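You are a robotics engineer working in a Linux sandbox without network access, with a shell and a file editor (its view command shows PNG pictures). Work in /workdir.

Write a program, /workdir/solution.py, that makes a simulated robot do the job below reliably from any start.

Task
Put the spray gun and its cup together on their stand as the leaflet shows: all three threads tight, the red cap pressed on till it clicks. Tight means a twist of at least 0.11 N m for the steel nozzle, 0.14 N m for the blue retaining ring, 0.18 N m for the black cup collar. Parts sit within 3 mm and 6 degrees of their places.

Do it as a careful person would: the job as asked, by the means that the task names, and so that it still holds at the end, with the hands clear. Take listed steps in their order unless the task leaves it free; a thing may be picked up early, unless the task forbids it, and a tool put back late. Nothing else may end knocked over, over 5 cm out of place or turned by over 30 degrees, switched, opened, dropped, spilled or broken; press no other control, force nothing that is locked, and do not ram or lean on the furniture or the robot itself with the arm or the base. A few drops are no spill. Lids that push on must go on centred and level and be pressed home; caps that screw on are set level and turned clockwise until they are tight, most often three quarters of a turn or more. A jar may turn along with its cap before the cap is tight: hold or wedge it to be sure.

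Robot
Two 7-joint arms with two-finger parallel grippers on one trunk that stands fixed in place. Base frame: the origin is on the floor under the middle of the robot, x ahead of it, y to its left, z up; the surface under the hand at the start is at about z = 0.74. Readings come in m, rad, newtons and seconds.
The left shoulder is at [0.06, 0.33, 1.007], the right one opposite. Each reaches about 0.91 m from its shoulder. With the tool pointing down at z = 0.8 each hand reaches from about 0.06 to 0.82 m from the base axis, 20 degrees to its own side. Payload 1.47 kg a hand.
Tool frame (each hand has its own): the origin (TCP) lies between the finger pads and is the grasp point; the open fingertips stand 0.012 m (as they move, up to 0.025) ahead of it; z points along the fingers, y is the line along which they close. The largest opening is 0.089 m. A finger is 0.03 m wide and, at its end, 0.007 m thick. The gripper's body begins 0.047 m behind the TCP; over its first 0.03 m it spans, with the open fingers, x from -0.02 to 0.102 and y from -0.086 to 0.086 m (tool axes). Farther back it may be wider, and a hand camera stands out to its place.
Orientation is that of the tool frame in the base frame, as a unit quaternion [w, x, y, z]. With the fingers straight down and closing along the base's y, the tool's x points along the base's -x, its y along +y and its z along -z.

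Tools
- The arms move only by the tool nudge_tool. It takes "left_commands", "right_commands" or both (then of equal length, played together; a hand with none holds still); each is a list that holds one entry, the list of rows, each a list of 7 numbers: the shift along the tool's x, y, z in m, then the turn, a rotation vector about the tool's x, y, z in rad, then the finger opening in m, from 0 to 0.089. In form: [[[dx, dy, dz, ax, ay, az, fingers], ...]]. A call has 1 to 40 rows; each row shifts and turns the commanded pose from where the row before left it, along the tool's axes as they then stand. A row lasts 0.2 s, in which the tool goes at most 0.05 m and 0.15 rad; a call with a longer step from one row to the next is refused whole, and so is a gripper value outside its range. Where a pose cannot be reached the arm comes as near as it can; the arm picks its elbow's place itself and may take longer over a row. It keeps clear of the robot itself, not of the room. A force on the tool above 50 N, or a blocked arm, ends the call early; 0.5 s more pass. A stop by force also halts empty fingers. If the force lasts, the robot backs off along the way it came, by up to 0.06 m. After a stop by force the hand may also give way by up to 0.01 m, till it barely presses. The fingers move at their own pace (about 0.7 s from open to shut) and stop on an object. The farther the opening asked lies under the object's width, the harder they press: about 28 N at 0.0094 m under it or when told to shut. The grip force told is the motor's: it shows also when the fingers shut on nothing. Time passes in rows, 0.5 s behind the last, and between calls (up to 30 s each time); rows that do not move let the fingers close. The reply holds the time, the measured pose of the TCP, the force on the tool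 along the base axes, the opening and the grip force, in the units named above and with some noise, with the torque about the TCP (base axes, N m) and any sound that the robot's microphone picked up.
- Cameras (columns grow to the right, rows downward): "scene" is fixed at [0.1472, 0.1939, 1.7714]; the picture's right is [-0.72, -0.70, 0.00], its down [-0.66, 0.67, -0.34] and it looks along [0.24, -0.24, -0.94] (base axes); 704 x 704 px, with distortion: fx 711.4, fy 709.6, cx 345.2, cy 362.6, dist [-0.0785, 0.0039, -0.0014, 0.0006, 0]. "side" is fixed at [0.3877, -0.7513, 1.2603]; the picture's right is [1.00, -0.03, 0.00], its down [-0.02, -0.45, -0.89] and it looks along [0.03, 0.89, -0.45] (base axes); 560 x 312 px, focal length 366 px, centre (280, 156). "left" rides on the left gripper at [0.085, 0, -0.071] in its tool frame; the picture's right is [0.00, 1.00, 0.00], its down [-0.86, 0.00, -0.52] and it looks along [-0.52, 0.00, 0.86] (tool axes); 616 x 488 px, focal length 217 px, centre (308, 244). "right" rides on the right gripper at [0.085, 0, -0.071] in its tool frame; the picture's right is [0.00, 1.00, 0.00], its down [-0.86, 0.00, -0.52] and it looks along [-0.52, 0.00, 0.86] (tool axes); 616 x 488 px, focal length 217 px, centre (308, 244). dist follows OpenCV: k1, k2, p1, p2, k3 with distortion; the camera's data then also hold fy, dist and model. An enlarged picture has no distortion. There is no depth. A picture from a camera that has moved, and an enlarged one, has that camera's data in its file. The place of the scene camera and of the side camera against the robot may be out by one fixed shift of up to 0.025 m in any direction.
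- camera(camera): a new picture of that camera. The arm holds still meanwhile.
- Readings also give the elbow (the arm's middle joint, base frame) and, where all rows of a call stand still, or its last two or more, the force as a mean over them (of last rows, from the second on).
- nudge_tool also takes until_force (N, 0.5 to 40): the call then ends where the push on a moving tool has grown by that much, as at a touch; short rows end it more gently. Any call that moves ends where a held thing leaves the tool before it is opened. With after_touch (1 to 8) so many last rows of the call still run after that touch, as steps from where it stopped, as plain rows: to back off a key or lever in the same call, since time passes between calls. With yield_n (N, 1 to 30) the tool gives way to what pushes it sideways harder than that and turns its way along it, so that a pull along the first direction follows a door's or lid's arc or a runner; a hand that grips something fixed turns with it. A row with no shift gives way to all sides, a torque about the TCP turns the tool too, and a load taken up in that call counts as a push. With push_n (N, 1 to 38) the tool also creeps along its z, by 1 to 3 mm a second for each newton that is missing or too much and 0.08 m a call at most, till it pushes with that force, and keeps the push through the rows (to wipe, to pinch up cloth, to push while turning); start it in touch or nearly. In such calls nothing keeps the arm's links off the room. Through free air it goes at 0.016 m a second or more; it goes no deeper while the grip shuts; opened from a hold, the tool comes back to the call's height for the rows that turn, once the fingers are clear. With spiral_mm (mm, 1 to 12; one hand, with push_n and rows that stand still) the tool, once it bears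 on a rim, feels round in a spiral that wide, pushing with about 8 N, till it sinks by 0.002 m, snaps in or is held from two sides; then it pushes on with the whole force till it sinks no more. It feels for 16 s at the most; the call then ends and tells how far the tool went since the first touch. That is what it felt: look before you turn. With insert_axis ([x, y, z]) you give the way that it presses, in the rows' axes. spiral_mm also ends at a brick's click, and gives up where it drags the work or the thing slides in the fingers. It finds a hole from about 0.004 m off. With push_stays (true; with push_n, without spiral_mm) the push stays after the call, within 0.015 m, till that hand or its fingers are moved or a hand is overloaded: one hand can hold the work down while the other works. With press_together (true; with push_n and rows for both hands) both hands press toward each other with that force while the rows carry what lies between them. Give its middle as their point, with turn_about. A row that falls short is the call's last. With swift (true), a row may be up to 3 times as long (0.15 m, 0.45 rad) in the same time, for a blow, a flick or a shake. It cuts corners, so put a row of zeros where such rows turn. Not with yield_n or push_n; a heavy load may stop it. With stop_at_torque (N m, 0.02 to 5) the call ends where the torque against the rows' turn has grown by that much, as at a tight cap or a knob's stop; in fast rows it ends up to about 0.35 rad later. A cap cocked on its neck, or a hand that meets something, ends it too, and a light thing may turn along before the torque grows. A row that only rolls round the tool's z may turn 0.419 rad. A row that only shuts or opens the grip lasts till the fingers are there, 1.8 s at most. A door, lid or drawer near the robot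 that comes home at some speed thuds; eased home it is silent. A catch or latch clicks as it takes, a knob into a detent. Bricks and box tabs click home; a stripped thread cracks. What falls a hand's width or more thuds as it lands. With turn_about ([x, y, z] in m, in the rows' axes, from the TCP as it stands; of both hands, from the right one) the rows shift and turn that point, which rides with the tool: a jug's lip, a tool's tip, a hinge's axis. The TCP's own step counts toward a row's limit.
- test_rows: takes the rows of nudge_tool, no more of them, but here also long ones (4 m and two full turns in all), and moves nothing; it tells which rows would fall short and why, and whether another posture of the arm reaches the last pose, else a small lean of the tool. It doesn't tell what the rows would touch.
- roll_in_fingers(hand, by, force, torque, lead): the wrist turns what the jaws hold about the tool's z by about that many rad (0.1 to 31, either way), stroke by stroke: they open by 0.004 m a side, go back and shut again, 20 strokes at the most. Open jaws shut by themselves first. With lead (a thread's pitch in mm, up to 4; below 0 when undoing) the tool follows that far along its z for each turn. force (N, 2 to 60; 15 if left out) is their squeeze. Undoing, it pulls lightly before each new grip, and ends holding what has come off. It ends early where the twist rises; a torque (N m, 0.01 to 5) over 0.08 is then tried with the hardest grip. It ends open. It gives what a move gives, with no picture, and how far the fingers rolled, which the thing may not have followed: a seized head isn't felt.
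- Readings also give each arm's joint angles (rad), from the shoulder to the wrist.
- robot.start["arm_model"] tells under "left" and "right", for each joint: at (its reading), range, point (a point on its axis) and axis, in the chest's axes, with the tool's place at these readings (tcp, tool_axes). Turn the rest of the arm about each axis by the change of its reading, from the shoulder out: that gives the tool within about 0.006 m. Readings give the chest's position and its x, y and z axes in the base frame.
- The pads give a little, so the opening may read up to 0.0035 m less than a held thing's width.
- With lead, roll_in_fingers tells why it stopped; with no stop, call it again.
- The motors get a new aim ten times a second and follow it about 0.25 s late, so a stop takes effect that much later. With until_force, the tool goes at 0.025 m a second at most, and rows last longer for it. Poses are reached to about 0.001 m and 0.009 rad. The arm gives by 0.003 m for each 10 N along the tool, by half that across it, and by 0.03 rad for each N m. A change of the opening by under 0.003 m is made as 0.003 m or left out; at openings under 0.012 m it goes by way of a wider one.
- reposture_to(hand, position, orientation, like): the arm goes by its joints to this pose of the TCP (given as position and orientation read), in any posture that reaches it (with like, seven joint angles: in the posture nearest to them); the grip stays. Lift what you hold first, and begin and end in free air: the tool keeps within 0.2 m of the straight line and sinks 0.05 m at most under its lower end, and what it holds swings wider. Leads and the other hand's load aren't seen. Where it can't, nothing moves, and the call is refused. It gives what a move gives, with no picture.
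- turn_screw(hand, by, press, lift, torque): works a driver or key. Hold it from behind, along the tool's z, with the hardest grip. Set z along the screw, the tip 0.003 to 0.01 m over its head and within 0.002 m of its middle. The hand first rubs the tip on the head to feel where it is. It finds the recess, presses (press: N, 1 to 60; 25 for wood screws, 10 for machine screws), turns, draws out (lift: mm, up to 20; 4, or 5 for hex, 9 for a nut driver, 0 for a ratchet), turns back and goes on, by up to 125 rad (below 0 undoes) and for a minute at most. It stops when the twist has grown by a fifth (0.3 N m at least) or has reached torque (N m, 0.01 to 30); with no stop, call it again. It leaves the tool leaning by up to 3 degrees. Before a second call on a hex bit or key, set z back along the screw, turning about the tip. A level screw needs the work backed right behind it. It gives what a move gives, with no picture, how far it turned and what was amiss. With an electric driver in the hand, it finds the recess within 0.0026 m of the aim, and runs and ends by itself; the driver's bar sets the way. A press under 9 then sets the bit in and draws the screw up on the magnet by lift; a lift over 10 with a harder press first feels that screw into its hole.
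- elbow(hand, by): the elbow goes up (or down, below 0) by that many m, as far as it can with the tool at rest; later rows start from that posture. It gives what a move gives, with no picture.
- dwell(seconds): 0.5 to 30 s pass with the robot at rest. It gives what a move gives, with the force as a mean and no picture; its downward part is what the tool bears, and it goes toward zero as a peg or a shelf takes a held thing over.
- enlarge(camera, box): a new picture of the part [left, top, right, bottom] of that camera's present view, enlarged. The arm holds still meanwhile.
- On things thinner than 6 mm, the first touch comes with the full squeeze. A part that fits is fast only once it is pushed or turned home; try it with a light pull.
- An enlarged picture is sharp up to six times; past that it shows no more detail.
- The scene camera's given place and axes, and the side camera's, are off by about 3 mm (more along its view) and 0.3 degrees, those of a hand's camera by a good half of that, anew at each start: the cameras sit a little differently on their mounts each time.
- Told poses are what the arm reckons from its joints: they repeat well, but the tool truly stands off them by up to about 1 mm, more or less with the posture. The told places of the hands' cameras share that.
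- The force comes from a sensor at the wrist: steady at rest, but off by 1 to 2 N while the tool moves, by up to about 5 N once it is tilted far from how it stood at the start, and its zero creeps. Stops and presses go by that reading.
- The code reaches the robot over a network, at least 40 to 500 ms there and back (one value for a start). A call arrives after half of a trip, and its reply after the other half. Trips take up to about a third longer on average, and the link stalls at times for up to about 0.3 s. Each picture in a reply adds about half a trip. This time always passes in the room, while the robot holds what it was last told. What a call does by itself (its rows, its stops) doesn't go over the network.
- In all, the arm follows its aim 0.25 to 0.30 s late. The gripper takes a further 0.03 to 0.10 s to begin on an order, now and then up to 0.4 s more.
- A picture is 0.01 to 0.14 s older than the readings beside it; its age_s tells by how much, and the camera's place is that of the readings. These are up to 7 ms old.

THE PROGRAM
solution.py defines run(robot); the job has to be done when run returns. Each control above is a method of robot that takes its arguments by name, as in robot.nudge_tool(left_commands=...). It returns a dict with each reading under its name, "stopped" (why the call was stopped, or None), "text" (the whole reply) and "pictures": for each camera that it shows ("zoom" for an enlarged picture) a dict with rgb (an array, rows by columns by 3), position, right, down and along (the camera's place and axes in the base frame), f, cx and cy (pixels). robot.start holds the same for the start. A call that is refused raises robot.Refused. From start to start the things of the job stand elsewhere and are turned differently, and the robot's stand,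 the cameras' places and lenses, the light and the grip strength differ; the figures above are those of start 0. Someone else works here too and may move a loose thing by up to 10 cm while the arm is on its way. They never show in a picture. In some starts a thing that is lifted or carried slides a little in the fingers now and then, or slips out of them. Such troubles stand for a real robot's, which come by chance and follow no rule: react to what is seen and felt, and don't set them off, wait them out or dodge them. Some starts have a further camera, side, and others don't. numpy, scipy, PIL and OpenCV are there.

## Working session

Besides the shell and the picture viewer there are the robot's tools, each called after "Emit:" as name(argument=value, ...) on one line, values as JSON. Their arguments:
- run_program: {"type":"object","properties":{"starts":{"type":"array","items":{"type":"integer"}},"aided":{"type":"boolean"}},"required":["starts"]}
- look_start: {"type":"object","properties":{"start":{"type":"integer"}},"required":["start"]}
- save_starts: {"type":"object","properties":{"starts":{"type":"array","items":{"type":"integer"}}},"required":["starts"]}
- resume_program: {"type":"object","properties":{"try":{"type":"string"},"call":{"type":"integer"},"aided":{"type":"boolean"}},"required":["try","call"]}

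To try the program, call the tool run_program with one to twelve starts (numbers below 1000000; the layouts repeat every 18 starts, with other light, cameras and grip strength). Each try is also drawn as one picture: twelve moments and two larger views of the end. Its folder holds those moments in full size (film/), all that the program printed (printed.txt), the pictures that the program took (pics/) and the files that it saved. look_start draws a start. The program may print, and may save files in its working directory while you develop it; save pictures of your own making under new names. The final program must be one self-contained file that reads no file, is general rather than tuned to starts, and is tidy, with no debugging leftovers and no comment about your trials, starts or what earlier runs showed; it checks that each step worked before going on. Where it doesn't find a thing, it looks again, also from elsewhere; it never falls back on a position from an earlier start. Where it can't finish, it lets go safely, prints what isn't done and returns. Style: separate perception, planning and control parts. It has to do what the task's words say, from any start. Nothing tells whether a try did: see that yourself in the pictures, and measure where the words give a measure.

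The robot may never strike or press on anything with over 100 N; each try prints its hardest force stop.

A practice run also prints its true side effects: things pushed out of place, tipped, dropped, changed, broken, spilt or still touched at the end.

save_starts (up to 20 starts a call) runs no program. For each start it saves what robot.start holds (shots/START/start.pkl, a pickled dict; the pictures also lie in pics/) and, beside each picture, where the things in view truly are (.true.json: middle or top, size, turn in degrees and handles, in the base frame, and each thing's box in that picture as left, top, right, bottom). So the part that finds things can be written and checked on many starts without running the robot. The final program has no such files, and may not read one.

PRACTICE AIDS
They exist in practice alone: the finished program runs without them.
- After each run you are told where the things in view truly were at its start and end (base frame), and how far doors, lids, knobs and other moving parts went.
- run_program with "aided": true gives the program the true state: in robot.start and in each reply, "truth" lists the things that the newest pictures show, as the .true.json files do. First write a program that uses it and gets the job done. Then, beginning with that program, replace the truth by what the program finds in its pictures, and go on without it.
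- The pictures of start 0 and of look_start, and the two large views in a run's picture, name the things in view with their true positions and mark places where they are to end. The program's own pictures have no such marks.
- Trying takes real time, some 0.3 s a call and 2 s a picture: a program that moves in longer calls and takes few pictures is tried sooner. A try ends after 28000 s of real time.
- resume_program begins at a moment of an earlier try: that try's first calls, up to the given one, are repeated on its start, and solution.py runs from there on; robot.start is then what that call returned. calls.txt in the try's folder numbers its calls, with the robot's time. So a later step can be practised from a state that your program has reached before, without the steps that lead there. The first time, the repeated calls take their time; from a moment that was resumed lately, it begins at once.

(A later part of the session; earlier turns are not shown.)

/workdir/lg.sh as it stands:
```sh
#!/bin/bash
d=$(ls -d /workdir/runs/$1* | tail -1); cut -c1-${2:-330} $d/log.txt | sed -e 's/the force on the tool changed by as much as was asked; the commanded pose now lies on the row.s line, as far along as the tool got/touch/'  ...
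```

Emit:
run_program(starts=[144,145,146,147,148,149,150,151,152,153,154,155], aided=true)

```text
start 144: the program ran to its end; ended at 940 s after 420 calls; force stops 0; side effects: none; picture: runs/033_start144/film.png
truly, at the start (base frame, m): needle spring middle [0.427, 0.088, 0.752], turned -104.0 degrees; paint needle middle [0.393, -0.004, 0.775], turned -119.0 degrees; white gasket middle [0.367, -0.052, 0.757], turned -119.0 degrees; black baffle ring middle [0.401, -0.244, 0.744], turned 102.0 degrees; brass air cap middle [0.448, -0.179, 0.758], turned 33.0 degrees; grey outer cup middle [0.344, 0.193, 0.772], turned 19.0 degrees; white cup liner middle [0.519, 0.297, 0.769], turned 87.0 degrees; green strainer middle [0.431, 0.207, 0.751], turned -112.0 degrees; yellow cup lid middle [0.377, 0.347, 0.758], turned -87.0 degrees; steel nozzle middle [0.305, 0.014, 0.752], turned 163.0 degrees; blue retaining ring middle [0.649, -0.053, 0.753], turned -92.0 degrees; black cup collar middle [0.618, 0.176, 0.748], turned 78.0 degrees; red spout cap middle [0.645, -0.176, 0.748], turned -102.0 degrees; parts block middle [0.391, -0.009, 0.748], turned -119.0 degrees; orange brush box middle [0.585, 0.425, 0.748], turned -6.0 degrees
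truly, at the end (base frame, m): needle spring middle [0.52, 0.005, 0.826], turned -103.0 degrees; paint needle middle [0.52, 0.005, 0.867], turned -147.0 degrees; white gasket middle [0.52, 0.005, 0.867], turned -123.0 degrees; black baffle ring middle [0.52, 0.006, 0.873], turned 125.0 degrees; brass air cap middle [0.52, 0.005, 0.896], turned 89.0 degrees; grey outer cup middle [0.52, 0.11, 0.78], turned -120.0 degrees; white cup liner middle [0.52, 0.11, 0.785], turned -95.0 degrees; green strainer middle [0.52, 0.111, 0.819], turned 75.0 degrees; yellow cup lid middle [0.52, 0.11, 0.834], turned 77.0 degrees; steel nozzle middle [0.52, 0.005, 0.89], turned 162.0 degrees; blue retaining ring middle [0.52, 0.005, 0.873], turned -90.0 degrees; black cup collar middle [0.52, 0.11, 0.814], turned 5.0 degrees; red spout cap middle [0.52, 0.11, 0.853], turned -68.0 degrees; white mailer right front ear middle [0.358, 0.533, 0.741], turned to -0.0 degrees (shut 90.0, open 0.0); white mailer right inner wall middle [0.437, 0.469, 0.741], turned to 0.0 degrees (shut 90.0, open 0.0); white mailer right wall top middle [0.437, 0.498, 0.741], turned to 0.0 degrees (shut 90.0, open 0.0)
truly, parts that move: white mailer right front ear turns from 90 (shut) to 0 (open) degrees: -0 at the start, -0 to -0 on the way, -0 at the end; white mailer right inner wall turns from 90 (shut) to 0 (open) degrees: 0 at the start, 0 to 0 on the way, 0 at the end; white mailer right wall top turns from 90 (shut) to 0 (open) degrees: 0 at the start, 0 to 0 on the way, 0 at the end
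[170] Trying again: the brass air cap is not where it was.
[420] The gun and its cup are assembled.

start 145: the program ran to its end; ended at 1037 s after 418 calls; force stops 0; side effects: none; picture: runs/033_start145/film.png
truly, at the start (base frame, m): needle spring middle [0.607, -0.034, 0.752], turned -60.0 degrees; paint needle middle [0.362, 0.073, 0.775], turned -64.0 degrees; white gasket middle [0.386, 0.024, 0.757], turned -64.0 degrees; black baffle ring middle [0.647, -0.04, 0.744], turned 170.0 degrees; brass air cap middle [0.414, -0.087, 0.758], turned -107.0 degrees; grey outer cup middle [0.586, 0.244, 0.772], turned -90.0 degrees; white cup liner middle [0.612, 0.038, 0.769], turned -123.0 degrees; green strainer middle [0.446, 0.266, 0.751], turned 111.0 degrees; yellow cup lid middle [0.352, 0.244, 0.758], turned -92.0 degrees; steel nozzle middle [0.43, -0.22, 0.752], turned 3.0 degrees; blue retaining ring middle [0.522, -0.128, 0.753], turned 11.0 degrees; black cup collar middle [0.623, 0.152, 0.748], turned 72.0 degrees; red spout cap middle [0.622, -0.213, 0.748], turned -161.0 degrees; parts block middle [0.364, 0.069, 0.748], turned -64.0 degrees; green thumb nut middle [0.523, -0.474, 0.748], turned 90.0 degrees; steel washer middle [0.59, -0.472, 0.757], turned 90.0 degrees
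truly, at the end (base frame, m): needle spring middle [0.52, 0.055, 0.826], turned -60.0 degrees; paint needle middle [0.52, 0.055, 0.867], turned -59.0 degrees; white gasket middle [0.52, 0.055, 0.867], turned -53.0 degrees; black baffle ring middle [0.52, 0.056, 0.873], turned -179.0 degrees; brass air cap middle [0.52, 0.055, 0.896], turned -89.0 degrees; grey outer cup middle [0.52, 0.16, 0.78], turned 122.0 degrees; white cup liner middle [0.52, 0.16, 0.785], turned 99.0 degrees; green strainer middle [0.52, 0.16, 0.819], turned -69.0 degrees; yellow cup lid middle [0.52, 0.161, 0.834], turned 99.0 degrees; steel nozzle middle [0.52, 0.055, 0.89], turned 15.0 degrees; blue retaining ring middle [0.52, 0.055, 0.873], turned 21.0 degrees; black cup collar middle [0.52, 0.16, 0.814], turned -11.0 degrees; red spout cap middle [0.52, 0.161, 0.853], turned -126.0 degrees; white mailer right inner wall middle [0.437, 0.519, 0.741], turned to 0.0 degrees (shut 90.0, open 0.0); white mailer right front ear middle [0.358, 0.583, 0.741], turned to -0.0 degrees (shut 90.0, open 0.0); white mailer right wall top middle [0.437, 0.548, 0.741], turned to 0.0 degrees (shut 90.0, open 0.0)
truly, parts that move: white mailer right inner wall turns from 90 (shut) to 0 (open) degrees: 0 at the start, 0 to 0 on the way, 0 at the end; white mailer right front ear turns from 90 (shut) to 0 (open) degrees: -0 at the start, -0 to -0 on the way, -0 at the end; white mailer right wall top turns from 90 (shut) to 0 (open) degrees: 0 at the start, 0 to 0 on the way, 0 at the end
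[418] The gun and its cup are assembled.

start 146: the program ran to its end; ended at 1444 s after 577 calls; force stops 0; side effects: none; picture: runs/033_start146/film.png
truly, at the start (base frame, m): needle spring middle [0.325, 0.122, 0.752], turned 162.0 degrees; paint needle middle [0.401, 0.026, 0.775], turned -87.0 degrees; white gasket middle [0.403, -0.029, 0.757], turned -87.0 degrees; black baffle ring middle [0.612, -0.118, 0.744], turned 122.0 degrees; brass air cap middle [0.388, -0.263, 0.758], turned -124.0 degrees; grey outer cup middle [0.627, 0.31, 0.772], turned -177.0 degrees; white cup liner middle [0.385, 0.156, 0.769], turned -160.0 degrees; green strainer middle [0.431, 0.287, 0.751], turned -159.0 degrees; yellow cup lid middle [0.381, -0.143, 0.758], turned -170.0 degrees; steel nozzle middle [0.455, -0.14, 0.752], turned 128.0 degrees; blue retaining ring middle [0.649, 0.066, 0.753], turned -148.0 degrees; black cup collar middle [0.645, 0.154, 0.748], turned -12.0 degrees; red spout cap middle [0.572, -0.207, 0.748], turned -100.0 degrees; parts block middle [0.401, 0.021, 0.748], turned -87.0 degrees
truly, at the end (base frame, m): paint needle middle [0.52, 0.005, 0.867], turned -83.0 degrees; white gasket middle [0.52, 0.005, 0.867], turned -76.0 degrees; black baffle ring middle [0.52, 0.005, 0.873], turned 134.0 degrees; brass air cap middle [0.52, 0.005, 0.896], turned -89.0 degrees; grey outer cup middle [0.596, 0.039, 0.768], turned -105.0 degrees; white cup liner middle [0.601, 0.038, 0.768], turned 84.0 degrees; green strainer middle [0.634, 0.031, 0.77], turned 82.0 degrees; yellow cup lid middle [0.649, 0.028, 0.772], turned 82.0 degrees; steel nozzle middle [0.52, 0.005, 0.89], turned 130.0 degrees; blue retaining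 ring middle [0.52, 0.005, 0.873], turned -163.0 degrees; black cup collar middle [0.629, 0.032, 0.77], turned -118.0 degrees; red spout cap middle [0.52, 0.11, 0.756], turned -61.0 degrees; white mailer right inner wall middle [0.437, 0.469, 0.741], turned to 0.0 degrees (shut 90.0, open 0.0); white mailer right front ear middle [0.358, 0.533, 0.741], turned to -0.0 degrees (shut 90.0, open 0.0); white mailer right wall top middle [0.437, 0.498, 0.741], turned to 0.0 degrees (shut 90.0, open 0.0); white mailer right outer wall middle [0.437, 0.527, 0.741], turned to -0.0 degrees (shut 90.0, open 0.0)
truly, parts that move: white mailer right front ear turns from 90 (shut) to 0 (open) degrees: -0 at the start, -0 to -0 on the way, -0 at the end; white mailer right inner wall turns from 90 (shut) to 0 (open) degrees: 0 at the start, 0 to 0 on the way, 0 at the end; white mailer right wall top turns from 90 (shut) to 0 (open) degrees: 0 at the start, 0 to 0 on the way, 0 at the end; white mailer right lid wing turns from 90 (shut) to 0 (open) degrees: 0 at the start, 0 to 0 on the way, 0 at the end; white mailer right outer wall turns from 90 (shut) to 0 (open) degrees: -0 at the start, -0 to -0 on the way, -0 at the end
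[382] Trying again: the red spout cap does not go on.
[439] Trying again: the red cap did not click.
[457] Trying again: the red spout cap is not where it was.
[499] Trying again: there is no room for the fingers at the red spout cap.
[530] Trying again: the fingers did not close on the fallen red spout cap.
[552] Trying again: there is no room for the fingers at the red spout cap.
[574] Giving up: there is no room for the fingers at the red spout cap.
[577] Not done: fit the red spout cap.

start 147: the program ran to its end; ended at 1326 s after 450 calls; force stops 0; side effects: none; picture: runs/033_start147/film.png
truly, at the start (base frame, m): needle spring middle [0.671, 0.305, 0.752], turned 84.0 degrees; paint needle middle [0.518, -0.023, 0.775], turned -98.0 degrees; white gasket middle [0.51, -0.078, 0.757], turned -98.0 degrees; black baffle ring middle [0.503, -0.174, 0.744], turned 18.0 degrees; brass air cap middle [0.721, -0.052, 0.758], turned -163.0 degrees; grey outer cup middle [0.65, 0.171, 0.772], turned -124.0 degrees; white cup liner middle [0.497, 0.205, 0.769], turned 62.0 degrees; green strainer middle [0.75, 0.25, 0.751], turned -132.0 degrees; yellow cup lid middle [0.426, -0.02, 0.758], turned -142.0 degrees; steel nozzle middle [0.718, -0.265, 0.752], turned -60.0 degrees; blue retaining ring middle [0.759, -0.168, 0.753], turned -16.0 degrees; black cup collar middle [0.734, 0.052, 0.748], turned -77.0 degrees; red spout cap middle [0.66, -0.248, 0.748], turned 77.0 degrees; parts block middle [0.518, -0.028, 0.748], turned -98.0 degrees; white mailer right inner wall middle [0.537, 0.419, 0.741], turned to 0.0 degrees (shut 90.0, open 0.0); white mailer right wall top middle [0.537, 0.448, 0.741], turned to 0.0 degrees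 (shut 90.0, open 0.0)
truly, at the end (base frame, m): needle spring middle [0.62, -0.045, 0.826], turned 54.0 degrees; paint needle middle [0.62, -0.044, 0.867], turned -107.0 degrees; white gasket middle [0.62, -0.045, 0.867], turned -104.0 degrees; black baffle ring middle [0.621, -0.045, 0.873], turned 30.0 degrees; brass air cap middle [0.62, -0.045, 0.896], turned -92.0 degrees; grey outer cup middle [0.65, 0.171, 0.772], turned -124.0 degrees; white cup liner middle [0.497, 0.205, 0.769], turned 62.0 degrees; green strainer middle [0.75, 0.25, 0.751], turned -132.0 degrees; yellow cup lid middle [0.426, -0.02, 0.758], turned -142.0 degrees; steel nozzle middle [0.62, -0.045, 0.89], turned -59.0 degrees; blue retaining ring middle [0.844, -0.673, 0.761], turned 119.0 degrees; black cup collar middle [0.734, 0.052, 0.748], turned -77.0 degrees; red spout cap middle [0.66, -0.248, 0.748], turned 77.0 degrees; white mailer right front ear middle [0.458, 0.483, 0.741], turned to -0.0 degrees (shut 90.0, open 0.0); white mailer right inner wall middle [0.537, 0.419, 0.741], turned to 0.0 degrees (shut 90.0, open 0.0); white mailer right wall top middle [0.537, 0.448, 0.741], turned to 0.0 degrees (shut 90.0, open 0.0)
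truly, parts that move: white mailer right inner wall turns from 90 (shut) to 0 (open) degrees: 0 at the start, 0 to 0 on the way, 0 at the end; white mailer right wall top turns from 90 (shut) to 0 (open) degrees: 0 at the start, 0 to 0 on the way, 0 at the end; white mailer right front ear turns from 90 (shut) to 0 (open) degrees: -0 at the start, -0 to -0 on the way, -0 at the end; white mailer right back ear turns from 90 (shut) to 0 (open) degrees: 0 at the start, 0 to 0 on the way, 0 at the end
[227] Trying again: the right arm was stopped: stopped in row 5 (right hand): the held thing left the tool; the commanded pose is now the measured one.
[265] Trying again: the blue retaining ring was not found.
[303] Trying again: the blue retaining ring was not found.
[345] Trying again: the blue retaining ring was not found.
[373] Trying again: the blue retaining ring was not found.
[409] Trying again: the blue retaining ring was not found.
[447] Giving up: the blue retaining ring was not found.
[450] Not done: fit the blue retaining ring, fit the grey outer cup, fit the white cup liner, fit the green strainer, fit the yellow cup lid, fit the black cup collar, fit the red spout cap.

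start 148: the program ran to its end; ended at 317 s after 182 calls; force stops 0; side effects: none; picture: runs/033_start148/film.png
truly, at the start (base frame, m): needle spring middle [0.396, -0.202, 0.752], turned 66.0 degrees; paint needle middle [0.414, 0.135, 0.775], turned -89.0 degrees; white gasket middle [0.415, 0.08, 0.757], turned -89.0 degrees; black baffle ring middle [0.331, -0.035, 0.744], turned 128.0 degrees; brass air cap middle [0.424, -0.246, 0.758], turned -49.0 degrees; grey outer cup middle [0.363, 0.272, 0.772], turned 129.0 degrees; white cup liner middle [0.614, 0.33, 0.769], turned -76.0 degrees; green strainer middle [0.603, 0.083, 0.751], turned -60.0 degrees; yellow cup lid middle [0.336, 0.041, 0.758], turned 68.0 degrees; steel nozzle middle [0.445, -0.006, 0.752], turned 177.0 degrees; blue retaining ring middle [0.516, -0.176, 0.753], turned 58.0 degrees; black cup collar middle [0.632, 0.197, 0.748], turned -137.0 degrees; red spout cap middle [0.588, -0.223, 0.748], turned 38.0 degrees; parts block middle [0.414, 0.13, 0.748], turned -89.0 degrees; green thumb nut middle [0.523, -0.474, 0.748], turned 90.0 degrees
truly, at the end (base frame, m): needle spring middle [0.52, 0.055, 0.826], turned 63.0 degrees; paint needle middle [0.52, 0.055, 0.867], turned -82.0 degrees; white gasket middle [0.414, 0.08, 0.757], turned -89.0 degrees; black baffle ring middle [0.331, -0.035, 0.744], turned 128.0 degrees; brass air cap middle [0.424, -0.246, 0.758], turned -49.0 degrees; grey outer cup middle [0.363, 0.272, 0.772], turned 129.0 degrees; white cup liner middle [0.614, 0.33, 0.769], turned -76.0 degrees; green strainer middle [0.603, 0.083, 0.751], turned -60.0 degrees; yellow cup lid middle [0.336, 0.041, 0.758], turned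 68.0 degrees; steel nozzle middle [0.445, -0.006, 0.752], turned 177.0 degrees; blue retaining ring middle [0.516, -0.176, 0.753], turned 58.0 degrees; black cup collar middle [0.632, 0.197, 0.748], turned -137.0 degrees; red spout cap middle [0.588, -0.223, 0.748], turned 38.0 degrees; white mailer right inner wall middle [0.437, 0.519, 0.741], turned to 0.0 degrees (shut 90.0, open 0.0); white mailer right front ear middle [0.358, 0.583, 0.741], turned to -0.0 degrees (shut 90.0, open 0.0); white mailer right wall top middle [0.437, 0.548, 0.741], turned to 0.0 degrees (shut 90.0, open 0.0)
truly, parts that move: white mailer right inner wall turns from 90 (shut) to 0 (open) degrees: 0 at the start, 0 to 0 on the way, 0 at the end; white mailer right front ear turns from 90 (shut) to 0 (open) degrees: -0 at the start, -0 to -0 on the way, -0 at the end; white mailer right wall top turns from 90 (shut) to 0 (open) degrees: 0 at the start, 0 to 0 on the way, 0 at the end
[43] Trying again: there is no room for the fingers at the needle spring.
[56] Trying again: there is no room for the fingers at the needle spring.
[107] Trying again: there is no room for the fingers at the white gasket.
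[120] Trying again: there is no room for the fingers at the white gasket.
[132] Trying again: there is no room for the fingers at the white gasket.
[144] Trying again: there is no room for the fingers at the white gasket.
[156] Trying again: there is no room for the fingers at the white gasket.
[166] Trying again: there is no room for the fingers at the white gasket.
[178] Giving up: there is no room for the fingers at the white gasket.
[182] Not done: fit the white gasket, fit the black baffle ring, fit the steel nozzle, fit the brass air cap, fit the blue retaining ring, fit the grey outer cup, fit the white cup liner, fit the green strainer, fit the yellow cup lid, fit the black cup collar, fit the red spout cap.

start 149: the program ran to its end; ended at 820 s after 394 calls; force stops 0; side effects: none; picture: runs/033_start149/film.png
truly, at the start (base frame, m): needle spring middle [0.391, 0.145, 0.752], turned -83.0 degrees; paint needle middle [0.368, 0.017, 0.775], turned -105.0 degrees; white gasket middle [0.354, -0.036, 0.757], turned -105.0 degrees; black baffle ring middle [0.345, -0.216, 0.744], turned 71.0 degrees; brass air cap middle [0.412, -0.196, 0.758], turned 150.0 degrees; grey outer cup middle [0.567, 0.208, 0.772], turned -11.0 degrees; white cup liner middle [0.46, 0.23, 0.769], turned -64.0 degrees; green strainer middle [0.307, 0.156, 0.751], turned -21.0 degrees; yellow cup lid middle [0.453, 0.338, 0.758], turned 158.0 degrees; steel nozzle middle [0.54, -0.256, 0.752], turned 48.0 degrees; blue retaining ring middle [0.6, -0.208, 0.753], turned 115.0 degrees; black cup collar middle [0.593, 0.313, 0.748], turned -161.0 degrees; red spout cap middle [0.647, -0.102, 0.748], turned 42.0 degrees; parts block middle [0.367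, 0.012, 0.748], turned -105.0 degrees
truly, at the end (base frame, m): paint needle middle [0.52, 0.005, 0.867], turned -101.0 degrees; white gasket middle [0.52, 0.005, 0.867], turned -110.0 degrees; black baffle ring middle [0.52, 0.005, 0.873], turned 81.0 degrees; brass air cap middle [0.52, 0.005, 0.896], turned 90.0 degrees; grey outer cup middle [0.52, 0.11, 0.78], turned 168.0 degrees; white cup liner middle [0.52, 0.11, 0.785], turned 119.0 degrees; green strainer middle [0.519, 0.111, 0.819], turned -175.0 degrees; yellow cup lid middle [0.52, 0.111, 0.834], turned -37.0 degrees; steel nozzle middle [0.52, 0.005, 0.89], turned 61.0 degrees; blue retaining ring middle [0.52, 0.005, 0.873], turned 138.0 degrees; black cup collar middle [0.52, 0.11, 0.814], turned 8.0 degrees; red spout cap middle [0.52, 0.111, 0.853], turned 65.0 degrees; white mailer right front ear middle [0.358, 0.533, 0.741], turned to -0.0 degrees (shut 90.0, open 0.0); white mailer right inner wall middle [0.437, 0.469, 0.741], turned to 0.0 degrees (shut 90.0, open 0.0); white mailer right wall top middle [0.437, 0.498, 0.741], turned to 0.0 degrees (shut 90.0, open 0.0); white mailer right outer wall middle [0.437, 0.527, 0.741], turned to -0.0 degrees (shut 90.0, open 0.0)
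truly, parts that move: white mailer right front ear turns from 90 (shut) to 0 (open) degrees: -0 at the start, -0 to -0 on the way, -0 at the end; white mailer right inner wall turns from 90 (shut) to 0 (open) degrees: 0 at the start, 0 to 0 on the way, 0 at the end; white mailer right wall top turns from 90 (shut) to 0 (open) degrees: 0 at the start, 0 to 0 on the way, 0 at the end; white mailer right lid wing turns from 90 (shut) to 0 (open) degrees: 0 at the start, 0 to 0 on the way, 0 at the end; white mailer right outer wall turns from 90 (shut) to 0 (open) degrees: -0 at the start, -0 to -0 on the way, -0 at the end
[394] The gun and its cup are assembled.

start 150: the program ran to its end; ended at 1532 s after 799 calls; force stops 0; side effects: none; picture: runs/033_start150/film.png
truly, at the start (base frame, m): needle spring middle [0.479, -0.062, 0.752], turned 15.0 degrees; paint needle middle [0.501, 0.058, 0.775], turned -81.0 degrees; white gasket middle [0.51, 0.003, 0.757], turned -81.0 degrees; black baffle ring middle [0.726, -0.109, 0.744], turned 4.0 degrees; brass air cap middle [0.414, 0.075, 0.758], turned 51.0 degrees; grey outer cup middle [0.438, 0.209, 0.772], turned 11.0 degrees; white cup liner middle [0.505, 0.329, 0.769], turned 38.0 degrees; green strainer middle [0.559, 0.208, 0.751], turned -22.0 degrees; yellow cup lid middle [0.612, 0.342, 0.758], turned 147.0 degrees; steel nozzle middle [0.476, -0.192, 0.752], turned 72.0 degrees; blue retaining ring middle [0.775, 0.093, 0.753], turned 98.0 degrees; black cup collar middle [0.751, -0.003, 0.748], turned 42.0 degrees; red spout cap middle [0.431, -0.031, 0.748], turned 33.0 degrees; parts block middle [0.502, 0.053, 0.748], turned -81.0 degrees
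truly, at the end (base frame, m): needle spring middle [0.62, 0.005, 0.826], turned 4.0 degrees; paint needle middle [0.62, 0.005, 0.867], turned -76.0 degrees; white gasket middle [0.62, 0.005, 0.867], turned -81.0 degrees; black baffle ring middle [0.62, 0.006, 0.873], turned 16.0 degrees; brass air cap middle [0.62, 0.006, 0.896], turned -89.0 degrees; grey outer cup middle [0.62, 0.11, 0.78], turned -57.0 degrees; white cup liner middle [0.62, 0.11, 0.785], turned -119.0 degrees; green strainer middle [0.621, 0.11, 0.819], turned -165.0 degrees; yellow cup lid middle [0.62, 0.109, 0.834], turned -19.0 degrees; steel nozzle middle [0.62, 0.005, 0.89], turned 74.0 degrees; blue retaining ring middle [0.62, 0.005, 0.873], turned 68.0 degrees; black cup collar middle [0.62, 0.11, 0.814], turned -53.0 degrees; red spout cap middle [0.62, 0.109, 0.853], turned 54.0 degrees; white mailer right front ear middle [0.458, 0.533, 0.741], turned to -0.0 degrees (shut 90.0, open 0.0); white mailer right inner wall middle [0.537, 0.469, 0.741], turned to 0.0 degrees (shut 90.0, open 0.0); white mailer right wall top middle [0.537, 0.498, 0.741], turned to 0.0 degrees (shut 90.0, open 0.0)
truly, parts that move: white mailer right front ear turns from 90 (shut) to 0 (open) degrees: -0 at the start, -0 to -0 on the way, -0 at the end; white mailer right inner wall turns from 90 (shut) to 0 (open) degrees: 0 at the start, 0 to 0 on the way, 0 at the end; white mailer right wall top turns from 90 (shut) to 0 (open) degrees: 0 at the start, 0 to 0 on the way, 0 at the end; white mailer right outer wall turns from 90 (shut) to 0 (open) degrees: -0 at the start, -0 to -0 on the way, -0 at the end
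[117] Trying again: the black baffle ring is not where it was.
[215] Trying again: the left arm was stopped: stopped in row 6 (left hand): the held thing left the tool; the commanded pose is now the measured one.
[453] Trying again: the left arm was stopped: stopped in row 5 (left hand): the held thing left the tool; the commanded pose is now the measured one.
[681] Trying again: the collar did not get tight.
[799] The gun and its cup are assembled.

start 151: the program ran to its end; ended at 963 s after 400 calls; force stops 0; side effects: none; picture: runs/033_start151/film.png
truly, at the start (base frame, m): needle spring middle [0.376, -0.172, 0.752], turned -174.0 degrees; paint needle middle [0.389, 0.063, 0.775], turned -75.0 degrees; white gasket middle [0.404, 0.01, 0.757], turned -75.0 degrees; black baffle ring middle [0.312, 0.141, 0.744], turned -7.0 degrees; brass air cap middle [0.529, -0.261, 0.758], turned -67.0 degrees; grey outer cup middle [0.622, 0.176, 0.772], turned -2.0 degrees; white cup liner middle [0.398, 0.184, 0.769], turned -161.0 degrees; green strainer middle [0.522, 0.175, 0.751], turned 5.0 degrees; yellow cup lid middle [0.346, -0.077, 0.758], turned 137.0 degrees; steel nozzle middle [0.537, -0.208, 0.752], turned 173.0 degrees; blue retaining ring middle [0.652, -0.299, 0.753], turned 100.0 degrees; black cup collar middle [0.635, -0.021, 0.748], turned 12.0 degrees; red spout cap middle [0.346, -0.267, 0.748], turned 110.0 degrees; parts block middle [0.39, 0.058, 0.748], turned -75.0 degrees; green thumb nut middle [0.523, -0.574, 0.748], turned 90.0 degrees; steel washer middle [0.59, -0.572, 0.757], turned 90.0 degrees
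truly, at the end (base frame, m): needle spring middle [0.52, -0.045, 0.826], turned -177.0 degrees; paint needle middle [0.52, -0.045, 0.867], turned -72.0 degrees; white gasket middle [0.52, -0.045, 0.867], turned -86.0 degrees; black baffle ring middle [0.52, -0.045, 0.873], turned -7.0 degrees; brass air cap middle [0.52, -0.045, 0.896], turned -90.0 degrees; grey outer cup middle [0.52, 0.06, 0.78], turned -141.0 degrees; white cup liner middle [0.521, 0.06, 0.785], turned 28.0 degrees; green strainer middle [0.521, 0.06, 0.819], turned -178.0 degrees; yellow cup lid middle [0.521, 0.06, 0.834], turned -32.0 degrees; steel nozzle middle [0.52, -0.045, 0.89], turned -166.0 degrees; blue retaining ring middle [0.52, -0.045, 0.873], turned 123.0 degrees; black cup collar middle [0.52, 0.06, 0.814], turned 39.0 degrees; red spout cap middle [0.521, 0.06, 0.853], turned 133.0 degrees; white mailer right front ear middle [0.358, 0.483, 0.741], turned to -0.0 degrees (shut 90.0, open 0.0); white mailer right inner wall middle [0.437, 0.419, 0.741], turned to 0.0 degrees (shut 90.0, open 0.0); white mailer right wall top middle [0.437, 0.448, 0.741], turned to 0.0 degrees (shut 90.0, open 0.0)
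truly, parts that move: white mailer right inner wall turns from 90 (shut) to 0 (open) degrees: 0 at the start, 0 to 0 on the way, 0 at the end; white mailer right front ear turns from 90 (shut) to 0 (open) degrees: -0 at the start, -0 to -0 on the way, -0 at the end; white mailer right wall top turns from 90 (shut) to 0 (open) degrees: 0 at the start, 0 to 0 on the way, 0 at the end
[400] The gun and its cup are assembled.

start 152: the program ran to its end; ended at 561 s after 225 calls; force stops 0; side effects: none; picture: runs/033_start152/film.png
truly, at the start (base frame, m): needle spring middle [0.465, 0.234, 0.752], turned 95.0 degrees; paint needle middle [0.407, 0.056, 0.775], turned -95.0 degrees; white gasket middle [0.402, 0.001, 0.757], turned -95.0 degrees; black baffle ring middle [0.353, -0.125, 0.744], turned 48.0 degrees; brass air cap middle [0.379, -0.191, 0.758], turned -32.0 degrees; grey outer cup middle [0.616, 0.116, 0.772], turned -15.0 degrees; white cup liner middle [0.617, 0.326, 0.769], turned 150.0 degrees; green strainer middle [0.385, 0.363, 0.751], turned 44.0 degrees; yellow cup lid middle [0.317, -0.014, 0.758], turned 165.0 degrees; steel nozzle middle [0.445, -0.097, 0.752], turned -111.0 degrees; blue retaining ring middle [0.618, 0.001, 0.753], turned -145.0 degrees; black cup collar middle [0.383, 0.216, 0.748], turned 163.0 degrees; red spout cap middle [0.462, 0.0, 0.748], turned -105.0 degrees; parts block middle [0.406, 0.051, 0.748], turned -95.0 degrees; white mailer right inner wall middle [0.437, 0.519, 0.741], turned to 0.0 degrees (shut 90.0, open 0.0); orange brush box middle [0.585, 0.475, 0.748], turned -6.0 degrees
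truly, at the end (base frame, m): needle spring middle [0.52, 0.055, 0.826], turned 85.0 degrees; paint needle middle [0.472, 0.108, 0.745], turned -180.0 degrees; white gasket middle [0.402, 0.001, 0.757], turned -95.0 degrees; black baffle ring middle [0.353, -0.125, 0.744], turned 48.0 degrees; brass air cap middle [0.379, -0.191, 0.758], turned -32.0 degrees; grey outer cup middle [0.616, 0.116, 0.772], turned -15.0 degrees; white cup liner middle [0.617, 0.326, 0.769], turned 150.0 degrees; green strainer middle [0.385, 0.363, 0.751], turned 44.0 degrees; yellow cup lid middle [0.317, -0.014, 0.758], turned 165.0 degrees; steel nozzle middle [0.445, -0.097, 0.752], turned -111.0 degrees; blue retaining ring middle [0.618, 0.001, 0.753], turned -145.0 degrees; black cup collar middle [0.383, 0.216, 0.748], turned 163.0 degrees; red spout cap middle [0.462, 0.0, 0.748], turned -105.0 degrees; white mailer right inner wall middle [0.437, 0.519, 0.741], turned to 0.0 degrees (shut 90.0, open 0.0); white mailer right front ear middle [0.358, 0.583, 0.741], turned to -0.0 degrees (shut 90.0, open 0.0); white mailer right wall top middle [0.437, 0.548, 0.741], turned to 0.0 degrees (shut 90.0, open 0.0)
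truly, parts that move: white mailer right inner wall turns from 90 (shut) to 0 (open) degrees: 0 at the start, 0 to 0 on the way, 0 at the end; white mailer right front ear turns from 90 (shut) to 0 (open) degrees: -0 at the start, -0 to -0 on the way, -0 at the end; white mailer right wall top turns from 90 (shut) to 0 (open) degrees: 0 at the start, 0 to 0 on the way, 0 at the end
[80] Trying again: the left arm was stopped: stopped in row 5 (left hand): the held thing left the tool; the commanded pose is now the measured one.
[112] Trying again: there is no room for the fingers at the paint needle.
[134] Trying again: there is no room for the fingers at the paint needle.
[156] Trying again: there is no room for the fingers at the paint needle.
[178] Trying again: there is no room for the fingers at the paint needle.
[200] Trying again: there is no room for the fingers at the paint needle.
[222] Giving up: there is no room for the fingers at the paint needle.
[225] Not done: fit the paint needle, fit the white gasket, fit the black baffle ring, fit the steel nozzle, fit the brass air cap, fit the blue retaining ring, fit the grey outer cup, fit the white cup liner, fit the green strainer, fit the yellow cup lid, fit the black cup collar, fit the red spout cap.

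start 153: the program ran to its end; ended at 170 s after 118 calls; force stops 0; side effects: none; picture: runs/033_start153/film.png
truly, at the start (base frame, m): needle spring middle [0.445, -0.344, 0.752], turned -125.0 degrees; paint needle middle [0.44, -0.07, 0.775], turned -96.0 degrees; white gasket middle [0.435, -0.124, 0.757], turned -96.0 degrees; black baffle ring middle [0.712, -0.277, 0.744], turned -44.0 degrees; brass air cap middle [0.377, -0.102, 0.758], turned -102.0 degrees; grey outer cup middle [0.669, 0.033, 0.772], turned 171.0 degrees; white cup liner middle [0.64, 0.174, 0.769], turned 20.0 degrees; green strainer middle [0.463, 0.227, 0.751], turned 70.0 degrees; yellow cup lid middle [0.445, 0.112, 0.758], turned 22.0 degrees; steel nozzle middle [0.428, -0.246, 0.752], turned 123.0 degrees; blue retaining ring middle [0.529, -0.307, 0.753], turned -136.0 degrees; black cup collar middle [0.661, -0.134, 0.748], turned -170.0 degrees; red spout cap middle [0.51, -0.106, 0.748], turned -115.0 degrees; parts block middle [0.44, -0.075, 0.748], turned -96.0 degrees
truly, at the end (base frame, m): needle spring middle [0.445, -0.344, 0.752], turned -125.0 degrees; paint needle middle [0.44, -0.07, 0.775], turned -96.0 degrees; white gasket middle [0.435, -0.124, 0.757], turned -96.0 degrees; black baffle ring middle [0.712, -0.277, 0.744], turned -44.0 degrees; brass air cap middle [0.377, -0.102, 0.758], turned -102.0 degrees; grey outer cup middle [0.669, 0.033, 0.772], turned 171.0 degrees; white cup liner middle [0.64, 0.174, 0.769], turned 20.0 degrees; green strainer middle [0.463, 0.227, 0.751], turned 70.0 degrees; yellow cup lid middle [0.445, 0.112, 0.758], turned 22.0 degrees; steel nozzle middle [0.428, -0.246, 0.752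], turned 123.0 degrees; blue retaining ring middle [0.529, -0.307, 0.753], turned -136.0 degrees; black cup collar middle [0.661, -0.134, 0.748], turned -170.0 degrees; red spout cap middle [0.51, -0.106, 0.748], turned -115.0 degrees; white mailer right front ear middle [0.408, 0.483, 0.741], turned to -0.0 degrees (shut 90.0, open 0.0); white mailer right inner wall middle [0.487, 0.419, 0.741], turned to 0.0 degrees (shut 90.0, open 0.0); white mailer right wall top middle [0.487, 0.448, 0.741], turned to 0.0 degrees (shut 90.0, open 0.0)
truly, parts that move: white mailer right front ear turns from 90 (shut) to 0 (open) degrees: -0 at the start, -0 to -0 on the way, -0 at the end; white mailer right inner wall turns from 90 (shut) to 0 (open) degrees: 0 at the start, 0 to 0 on the way, 0 at the end; white mailer right wall top turns from 90 (shut) to 0 (open) degrees: 0 at the start, 0 to 0 on the way, 0 at the end
[43] Trying again: there is no room for the fingers at the needle spring.
[56] Trying again: there is no room for the fingers at the needle spring.
[68] Trying again: there is no room for the fingers at the needle spring.
[80] Trying again: there is no room for the fingers at the needle spring.
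[92] Trying again: there is no room for the fingers at the needle spring.
[102] Trying again: there is no room for the fingers at the needle spring.
[114] Giving up: there is no room for the fingers at the needle spring.
[118] Not done: fit the needle spring, fit the paint needle, fit the white gasket, fit the black baffle ring, fit the steel nozzle, fit the brass air cap, fit the blue retaining ring, fit the grey outer cup, fit the white cup liner, fit the green strainer, fit the yellow cup lid, fit the black cup collar, fit the red spout cap.

start 154: the program ran to its end; ended at 1034 s after 419 calls; force stops 0; side effects: none; picture: runs/033_start154/film.png
truly, at the start (base frame, m): needle spring middle [0.649, -0.037, 0.752], turned -149.0 degrees; paint needle middle [0.427, -0.039, 0.775], turned -98.0 degrees; white gasket middle [0.419, -0.094, 0.757], turned -98.0 degrees; black baffle ring middle [0.535, -0.273, 0.744], turned -136.0 degrees; brass air cap middle [0.409, -0.296, 0.758], turned -169.0 degrees; grey outer cup middle [0.627, 0.136, 0.772], turned 176.0 degrees; white cup liner middle [0.665, -0.218, 0.769], turned 149.0 degrees; green strainer middle [0.407, 0.125, 0.751], turned -8.0 degrees; yellow cup lid middle [0.53, 0.226, 0.758], turned 82.0 degrees; steel nozzle middle [0.709, -0.018, 0.752], turned 109.0 degrees; blue retaining ring middle [0.416, -0.17, 0.753], turned 2.0 degrees; black cup collar middle [0.647, 0.049, 0.748], turned -6.0 degrees; red spout cap middle [0.702, -0.294, 0.748], turned 155.0 degrees; parts block middle [0.426, -0.044, 0.748], turned -98.0 degrees; green thumb nut middle [0.573, -0.624, 0.748], turned 90.0 degrees; steel washer middle [0.64, -0.622, 0.757], turned 90.0 degrees
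truly, at the end (base frame, m): needle spring middle [0.57, -0.095, 0.826], turned -127.0 degrees; paint needle middle [0.57, -0.095, 0.867], turned -96.0 degrees; white gasket middle [0.57, -0.095, 0.867], turned -103.0 degrees; black baffle ring middle [0.57, -0.095, 0.873], turned -113.0 degrees; brass air cap middle [0.57, -0.095, 0.896], turned -92.0 degrees; grey outer cup middle [0.57, 0.01, 0.78], turned 8.0 degrees; white cup liner middle [0.571, 0.01, 0.785], turned 16.0 degrees; green strainer middle [0.571, 0.01, 0.819], turned -158.0 degrees; yellow cup lid middle [0.571, 0.011, 0.834], turned -85.0 degrees; steel nozzle middle [0.57, -0.095, 0.89], turned 83.0 degrees; blue retaining ring middle [0.57, -0.095, 0.873], turned 6.0 degrees; black cup collar middle [0.57, 0.01, 0.814], turned -17.0 degrees; red spout cap middle [0.571, 0.011, 0.853], turned 178.0 degrees; white mailer right front ear middle [0.408, 0.433, 0.741], turned to -0.0 degrees (shut 90.0, open 0.0); white mailer front wall middle [0.407, 0.54, 0.741], turned to 0.0 degrees (shut 90.0, open 0.0); white mailer right outer wall middle [0.487, 0.427, 0.741], turned to -0.0 degrees (shut 90.0, open 0.0)
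truly, parts that move: white mailer right inner wall turns from 90 (shut) to 0 (open) degrees: 0 at the start, 0 to 0 on the way, 0 at the end; white mailer right wall top turns from 90 (shut) to 0 (open) degrees: 0 at the start, 0 to 0 on the way, 0 at the end; white mailer right front ear turns from 90 (shut) to 0 (open) degrees: -0 at the start, -0 to -0 on the way, -0 at the end; white mailer front wall turns from 90 (shut) to 0 (open) degrees: 0 at the start, 0 to 0 on the way, 0 at the end; white mailer right outer wall turns from 90 (shut) to 0 (open) degrees: -0 at the start, -0 to -0 on the way, -0 at the end
[419] The gun and its cup are assembled.

start 155: the program ran to its end; ended at 276 s after 130 calls; force stops 0; side effects: none; picture: runs/033_start155/film.png
truly, at the start (base frame, m): needle spring middle [0.556, 0.106, 0.76], turned 121.0 degrees; paint needle middle [0.472, -0.029, 0.775], turned -85.0 degrees; white gasket middle [0.477, -0.084, 0.757], turned -85.0 degrees; black baffle ring middle [0.558, -0.16, 0.744], turned -136.0 degrees; brass air cap middle [0.492, -0.229, 0.758], turned -14.0 degrees; grey outer cup middle [0.661, 0.365, 0.772], turned 173.0 degrees; white cup liner middle [0.621, 0.251, 0.769], turned 76.0 degrees; green strainer middle [0.379, -0.06, 0.751], turned 32.0 degrees; yellow cup lid middle [0.397, 0.168, 0.758], turned -155.0 degrees; steel nozzle middle [0.658, -0.078, 0.752], turned 80.0 degrees; blue retaining ring middle [0.486, -0.163, 0.753], turned 58.0 degrees; black cup collar middle [0.674, 0.082, 0.748], turned 142.0 degrees; red spout cap middle [0.47, 0.117, 0.748], turned 96.0 degrees; parts block middle [0.472, -0.034, 0.748], turned -85.0 degrees; white mailer right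 inner wall middle [0.487, 0.519, 0.741], turned to 0.0 degrees (shut 90.0, open 0.0)
truly, at the end (base frame, m): needle spring middle [0.556, 0.106, 0.76], turned 121.0 degrees; paint needle middle [0.472, -0.029, 0.775], turned -85.0 degrees; white gasket middle [0.477, -0.084, 0.757], turned -85.0 degrees; black baffle ring middle [0.558, -0.16, 0.744], turned -136.0 degrees; brass air cap middle [0.492, -0.229, 0.758], turned -14.0 degrees; grey outer cup middle [0.661, 0.365, 0.772], turned 173.0 degrees; white cup liner middle [0.621, 0.251, 0.769], turned 76.0 degrees; green strainer middle [0.379, -0.06, 0.751], turned 32.0 degrees; yellow cup lid middle [0.397, 0.168, 0.758], turned -155.0 degrees; steel nozzle middle [0.658, -0.078, 0.752], turned 80.0 degrees; blue retaining ring middle [0.486, -0.163, 0.753], turned 58.0 degrees; black cup collar middle [0.674, 0.082, 0.748], turned 142.0 degrees; red spout cap middle [0.47, 0.117, 0.748], turned 96.0 degrees; white mailer right front ear middle [0.408, 0.583, 0.741], turned to -0.0 degrees (shut 90.0, open 0.0); white mailer right inner wall middle [0.487, 0.519, 0.741], turned to 0.0 degrees (shut 90.0, open 0.0); white mailer right wall top middle [0.487, 0.548, 0.741], turned to 0.0 degrees (shut 90.0, open 0.0)
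truly, parts that move: white mailer right inner wall turns from 90 (shut) to 0 (open) degrees: 0 at the start, 0 to 0 on the way, 0 at the end; white mailer right front ear turns from 90 (shut) to 0 (open) degrees: -0 at the start, -0 to -0 on the way, -0 at the end; white mailer right wall top turns from 90 (shut) to 0 (open) degrees: 0 at the start, 0 to 0 on the way, 0 at the end
[55] Trying again: the fingers did not close on the needle spring.
[68] Trying again: there is no room for the fingers at the needle spring.
[80] Trying again: there is no room for the fingers at the needle spring.
[92] Trying again: there is no room for the fingers at the needle spring.
[104] Trying again: there is no room for the fingers at the needle spring.
[114] Trying again: there is no room for the fingers at the needle spring.
[126] Giving up: there is no room for the fingers at the needle spring.
[130] Not done: fit the needle spring, fit the paint needle, fit the white gasket, fit the black baffle ring, fit the steel nozzle, fit the brass air cap, fit the blue retaining ring, fit the grey outer cup, fit the white cup liner, fit the green strainer, fit the yellow cup lid, fit the black cup collar, fit the red spout cap.
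```

```bash
cd /workdir && ./lg.sh 033_start153 260 | head -20; echo; ./lg.sh 033_start148 260 | head -40; echo; ./lg.sh 033_start155 260 | head -24
```

```text
[27] calibrate ([-1.6, 0.1, -1.1, 1.2, -2.7, 4.6], [[570.1, -44.2, 884.0], [570.0, 60.8, 748.0]])
[43] calibrate ([0.2, -1.9, 0.8, 1.2, -2.8, 2.9], [[570.1, -44.9, 884.0], [570.1, 60.1, 748.0]])
[43] survey: missing [] sheets 1 clutter 7211 block True
[43] state needle_spring
[43] plan needle spring [791.0, -158.5, 740.0] None t 58.8
[43] PRINT Trying again: there is no room for the fingers at the needle spring.
[56] survey: missing [] sheets 1 clutter 7169 block True
[56] plan needle spring [791.0, -158.5, 740.0] None t 94.2
[56] PRINT Trying again: there is no room for the fingers at the needle spring.
[68] survey: missing [] sheets 2 clutter 8247 block True
[68] plan needle spring [791.0, -158.5, 740.0] None t 106.0
[68] PRINT Trying again: there is no room for the fingers at the needle spring.
[80] survey: missing [] sheets 2 clutter 8021 block True
[80] plan needle spring [791.0, -158.5, 740.0] None t 119.3
[80] PRINT Trying again: there is no room for the fingers at the needle spring.
[92] survey: missing [] sheets 1 clutter 5493 block True
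[92] plan needle spring [791.0, -158.5, 740.0] None t 132.9
[92] PRINT Trying again: there is no room for the fingers at the needle spring.
[102] survey: missing [] sheets 1 clutter 7252 block True
[102] plan needle spring [791.0, -158.5, 740.0] None t 143.1

[27] calibrate ([0.6, 1.1, -0.3, 0.8, 2.2, -2.8], [[519.9, 55.2, 884.0], [519.1, 160.2, 748.0]])
[43] calibrate ([-0.7, 0.8, 1.1, -1.5, -2.5, -0.9], [[519.2, 55.2, 884.0], [519.2, 160.2, 748.0]])
[43] survey: missing [] sheets 1 clutter 6974 block True
[43] state needle_spring
[43] plan needle spring [829.4, 213.1, 740.0] None t 67.0
[43] PRINT Trying again: there is no room for the fingers at the needle spring.
[56] survey: missing [] sheets 1 clutter 6934 block True
[56] plan needle spring [829.4, 213.1, 740.0] None t 103.2
[56] PRINT Trying again: there is no room for the fingers at the needle spring.
[68] survey: missing [] sheets 2 clutter 7028 block True
[68] plan needle spring [394.9, -200.8, 740.0] right roll 1.1 lean 0 aside 0 room 20 t 116.8
[73]   measure needle spring v073 ([395.6, -201.0, 740.0], 'shift', [0.6, -0.2, 0.0], 0.56) true ([0.4, -1.0, 0.0], 0)
[75]   measure needle spring v075 ([395.6, -201.1, 740.0], 'shift', [-0.0, -0.1, 0.0], 0.78) true ([0.4, -0.9, 0.0], 0)
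[81]   in hand needle spring v081 w 0.0091 slide 0.0 match 0.87 true ([-1.2, 0.4, -0.8], 0)
[86]   lowered [-0.3, 0.1, -8.7] F [-0.1  0.   0.3]
[88] state paint_needle
[88] plan paint needle [412.9, 139.3, 746.0] left roll 5.9 lean 0 aside 0 room 4 t 156.2
[94]   measure paint needle v094 ([413.0, 135.2, 746.0], 'shift', [0.0, -4.1, 0.0], 0.75) true ([1.0, -0.2, 0.0], 0)
[96]   measure paint needle v096 ([413.1, 135.1, 746.0], 'shift', [0.1, -0.1, 0.0], 0.78) true ([0.9, -0.1, 0.0], 0)
[102]   in hand paint needle v102 w 0.0091 slide -0.2 match 0.78 true ([-0.3, -0.2, 0.3], 0)
[104]   lowered [-0.2, -0.7, -14.1] F [-0.4  2.3  0.1]
[107]   fitted paint needle v107 rise -1.5 support 0.59 true ([0.1, -0.2, 0.0], 0, -82.0)
[107] state white_gasket
[107] plan white gasket [414.2, 79.6, 756.0] None t 189.5
[107] PRINT Trying again: there is no room for the fingers at the white gasket.
[120] survey: missing [] sheets 2 clutter 7454 block True
[120] plan white gasket [414.2, 79.6, 756.0] None t 205.5
[120] PRINT Trying again: there is no room for the fingers at the white gasket.
[132] survey: missing [] sheets 2 clutter 7176 block True
[132] plan white gasket [414.2, 79.6, 756.0] None t 223.9
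[132] PRINT Trying again: there is no room for the fingers at the white gasket.
[144] survey: missing [] sheets 2 clutter 7189 block True
[144] plan white gasket [414.2, 79.6, 756.0] None t 242.6
[144] PRINT Trying again: there is no room for the fingers at the white gasket.
[156] survey: missing [] sheets 1 clutter 7423 block True
[156] plan white gasket [414.2, 79.6, 756.0] None t 261.9
[156] PRINT Trying again: there is no room for the fingers at the white gasket.
[166] survey: missing [] sheets 2 clutter 7444 block True
[166] plan white gasket [414.2, 79.6, 756.0] None t 278.6
[166] PRINT Trying again: there is no room for the fingers at the white gasket.

[27] calibrate ([0.5, -0.2, 0.4, -0.2, 0.4, -3.2], [[569.4, 55.4, 884.0], [569.0, 160.4, 748.0]])
[43] calibrate ([-1.8, 0.3, -1.8, 0.2, 0.2, 1.1], [[569.3, 55.6, 884.0], [569.1, 160.6, 748.0]])
[43] survey: missing [] sheets 1 clutter 8047 block True
[43] state needle_spring
[43] plan needle spring [556.4, 107.4, 748.0] left roll 2.9 lean 21 aside 5 room 4 t 56.1
[49]   measure needle spring v049 ([555.3, 106.9, 748.0], 'shift', [-1.1, -0.5, 0.0], 0.74) true ([0.7, -0.9, 0.0], 0)
[51]   measure needle spring v051 ([554.8, 106.9, 740.0], 'shift', [-0.5, -0.0, -8.0], 0.86) true ([1.2, -0.9, 8.0], 0)
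[55] PRINT Trying again: the fingers did not close on the needle spring.
[68] survey: missing [] sheets 1 clutter 7249 block True
[68] plan needle spring [554.8, 106.9, 740.0] None t 112.5
[68] PRINT Trying again: there is no room for the fingers at the needle spring.
[80] survey: missing [] sheets 2 clutter 8429 block True
[80] plan needle spring [554.8, 106.9, 740.0] None t 139.0
[80] PRINT Trying again: there is no room for the fingers at the needle spring.
[92] survey: missing [] sheets 2 clutter 8311 block True
[92] plan needle spring [554.8, 106.9, 740.0] None t 165.1
[92] PRINT Trying again: there is no room for the fingers at the needle spring.
[104] survey: missing [] sheets 1 clutter 5852 block True
[104] plan needle spring [554.8, 106.9, 740.0] None t 193.6
[104] PRINT Trying again: there is no room for the fingers at the needle spring.
[114] survey: missing [] sheets 1 clutter 6820 block True
[114] plan needle spring [554.8, 106.9, 740.0] None t 220.4
[114] PRINT Trying again: there is no room for the fingers at the needle spring.
[126] survey: missing [] sheets 2 clutter 8449 block True
```

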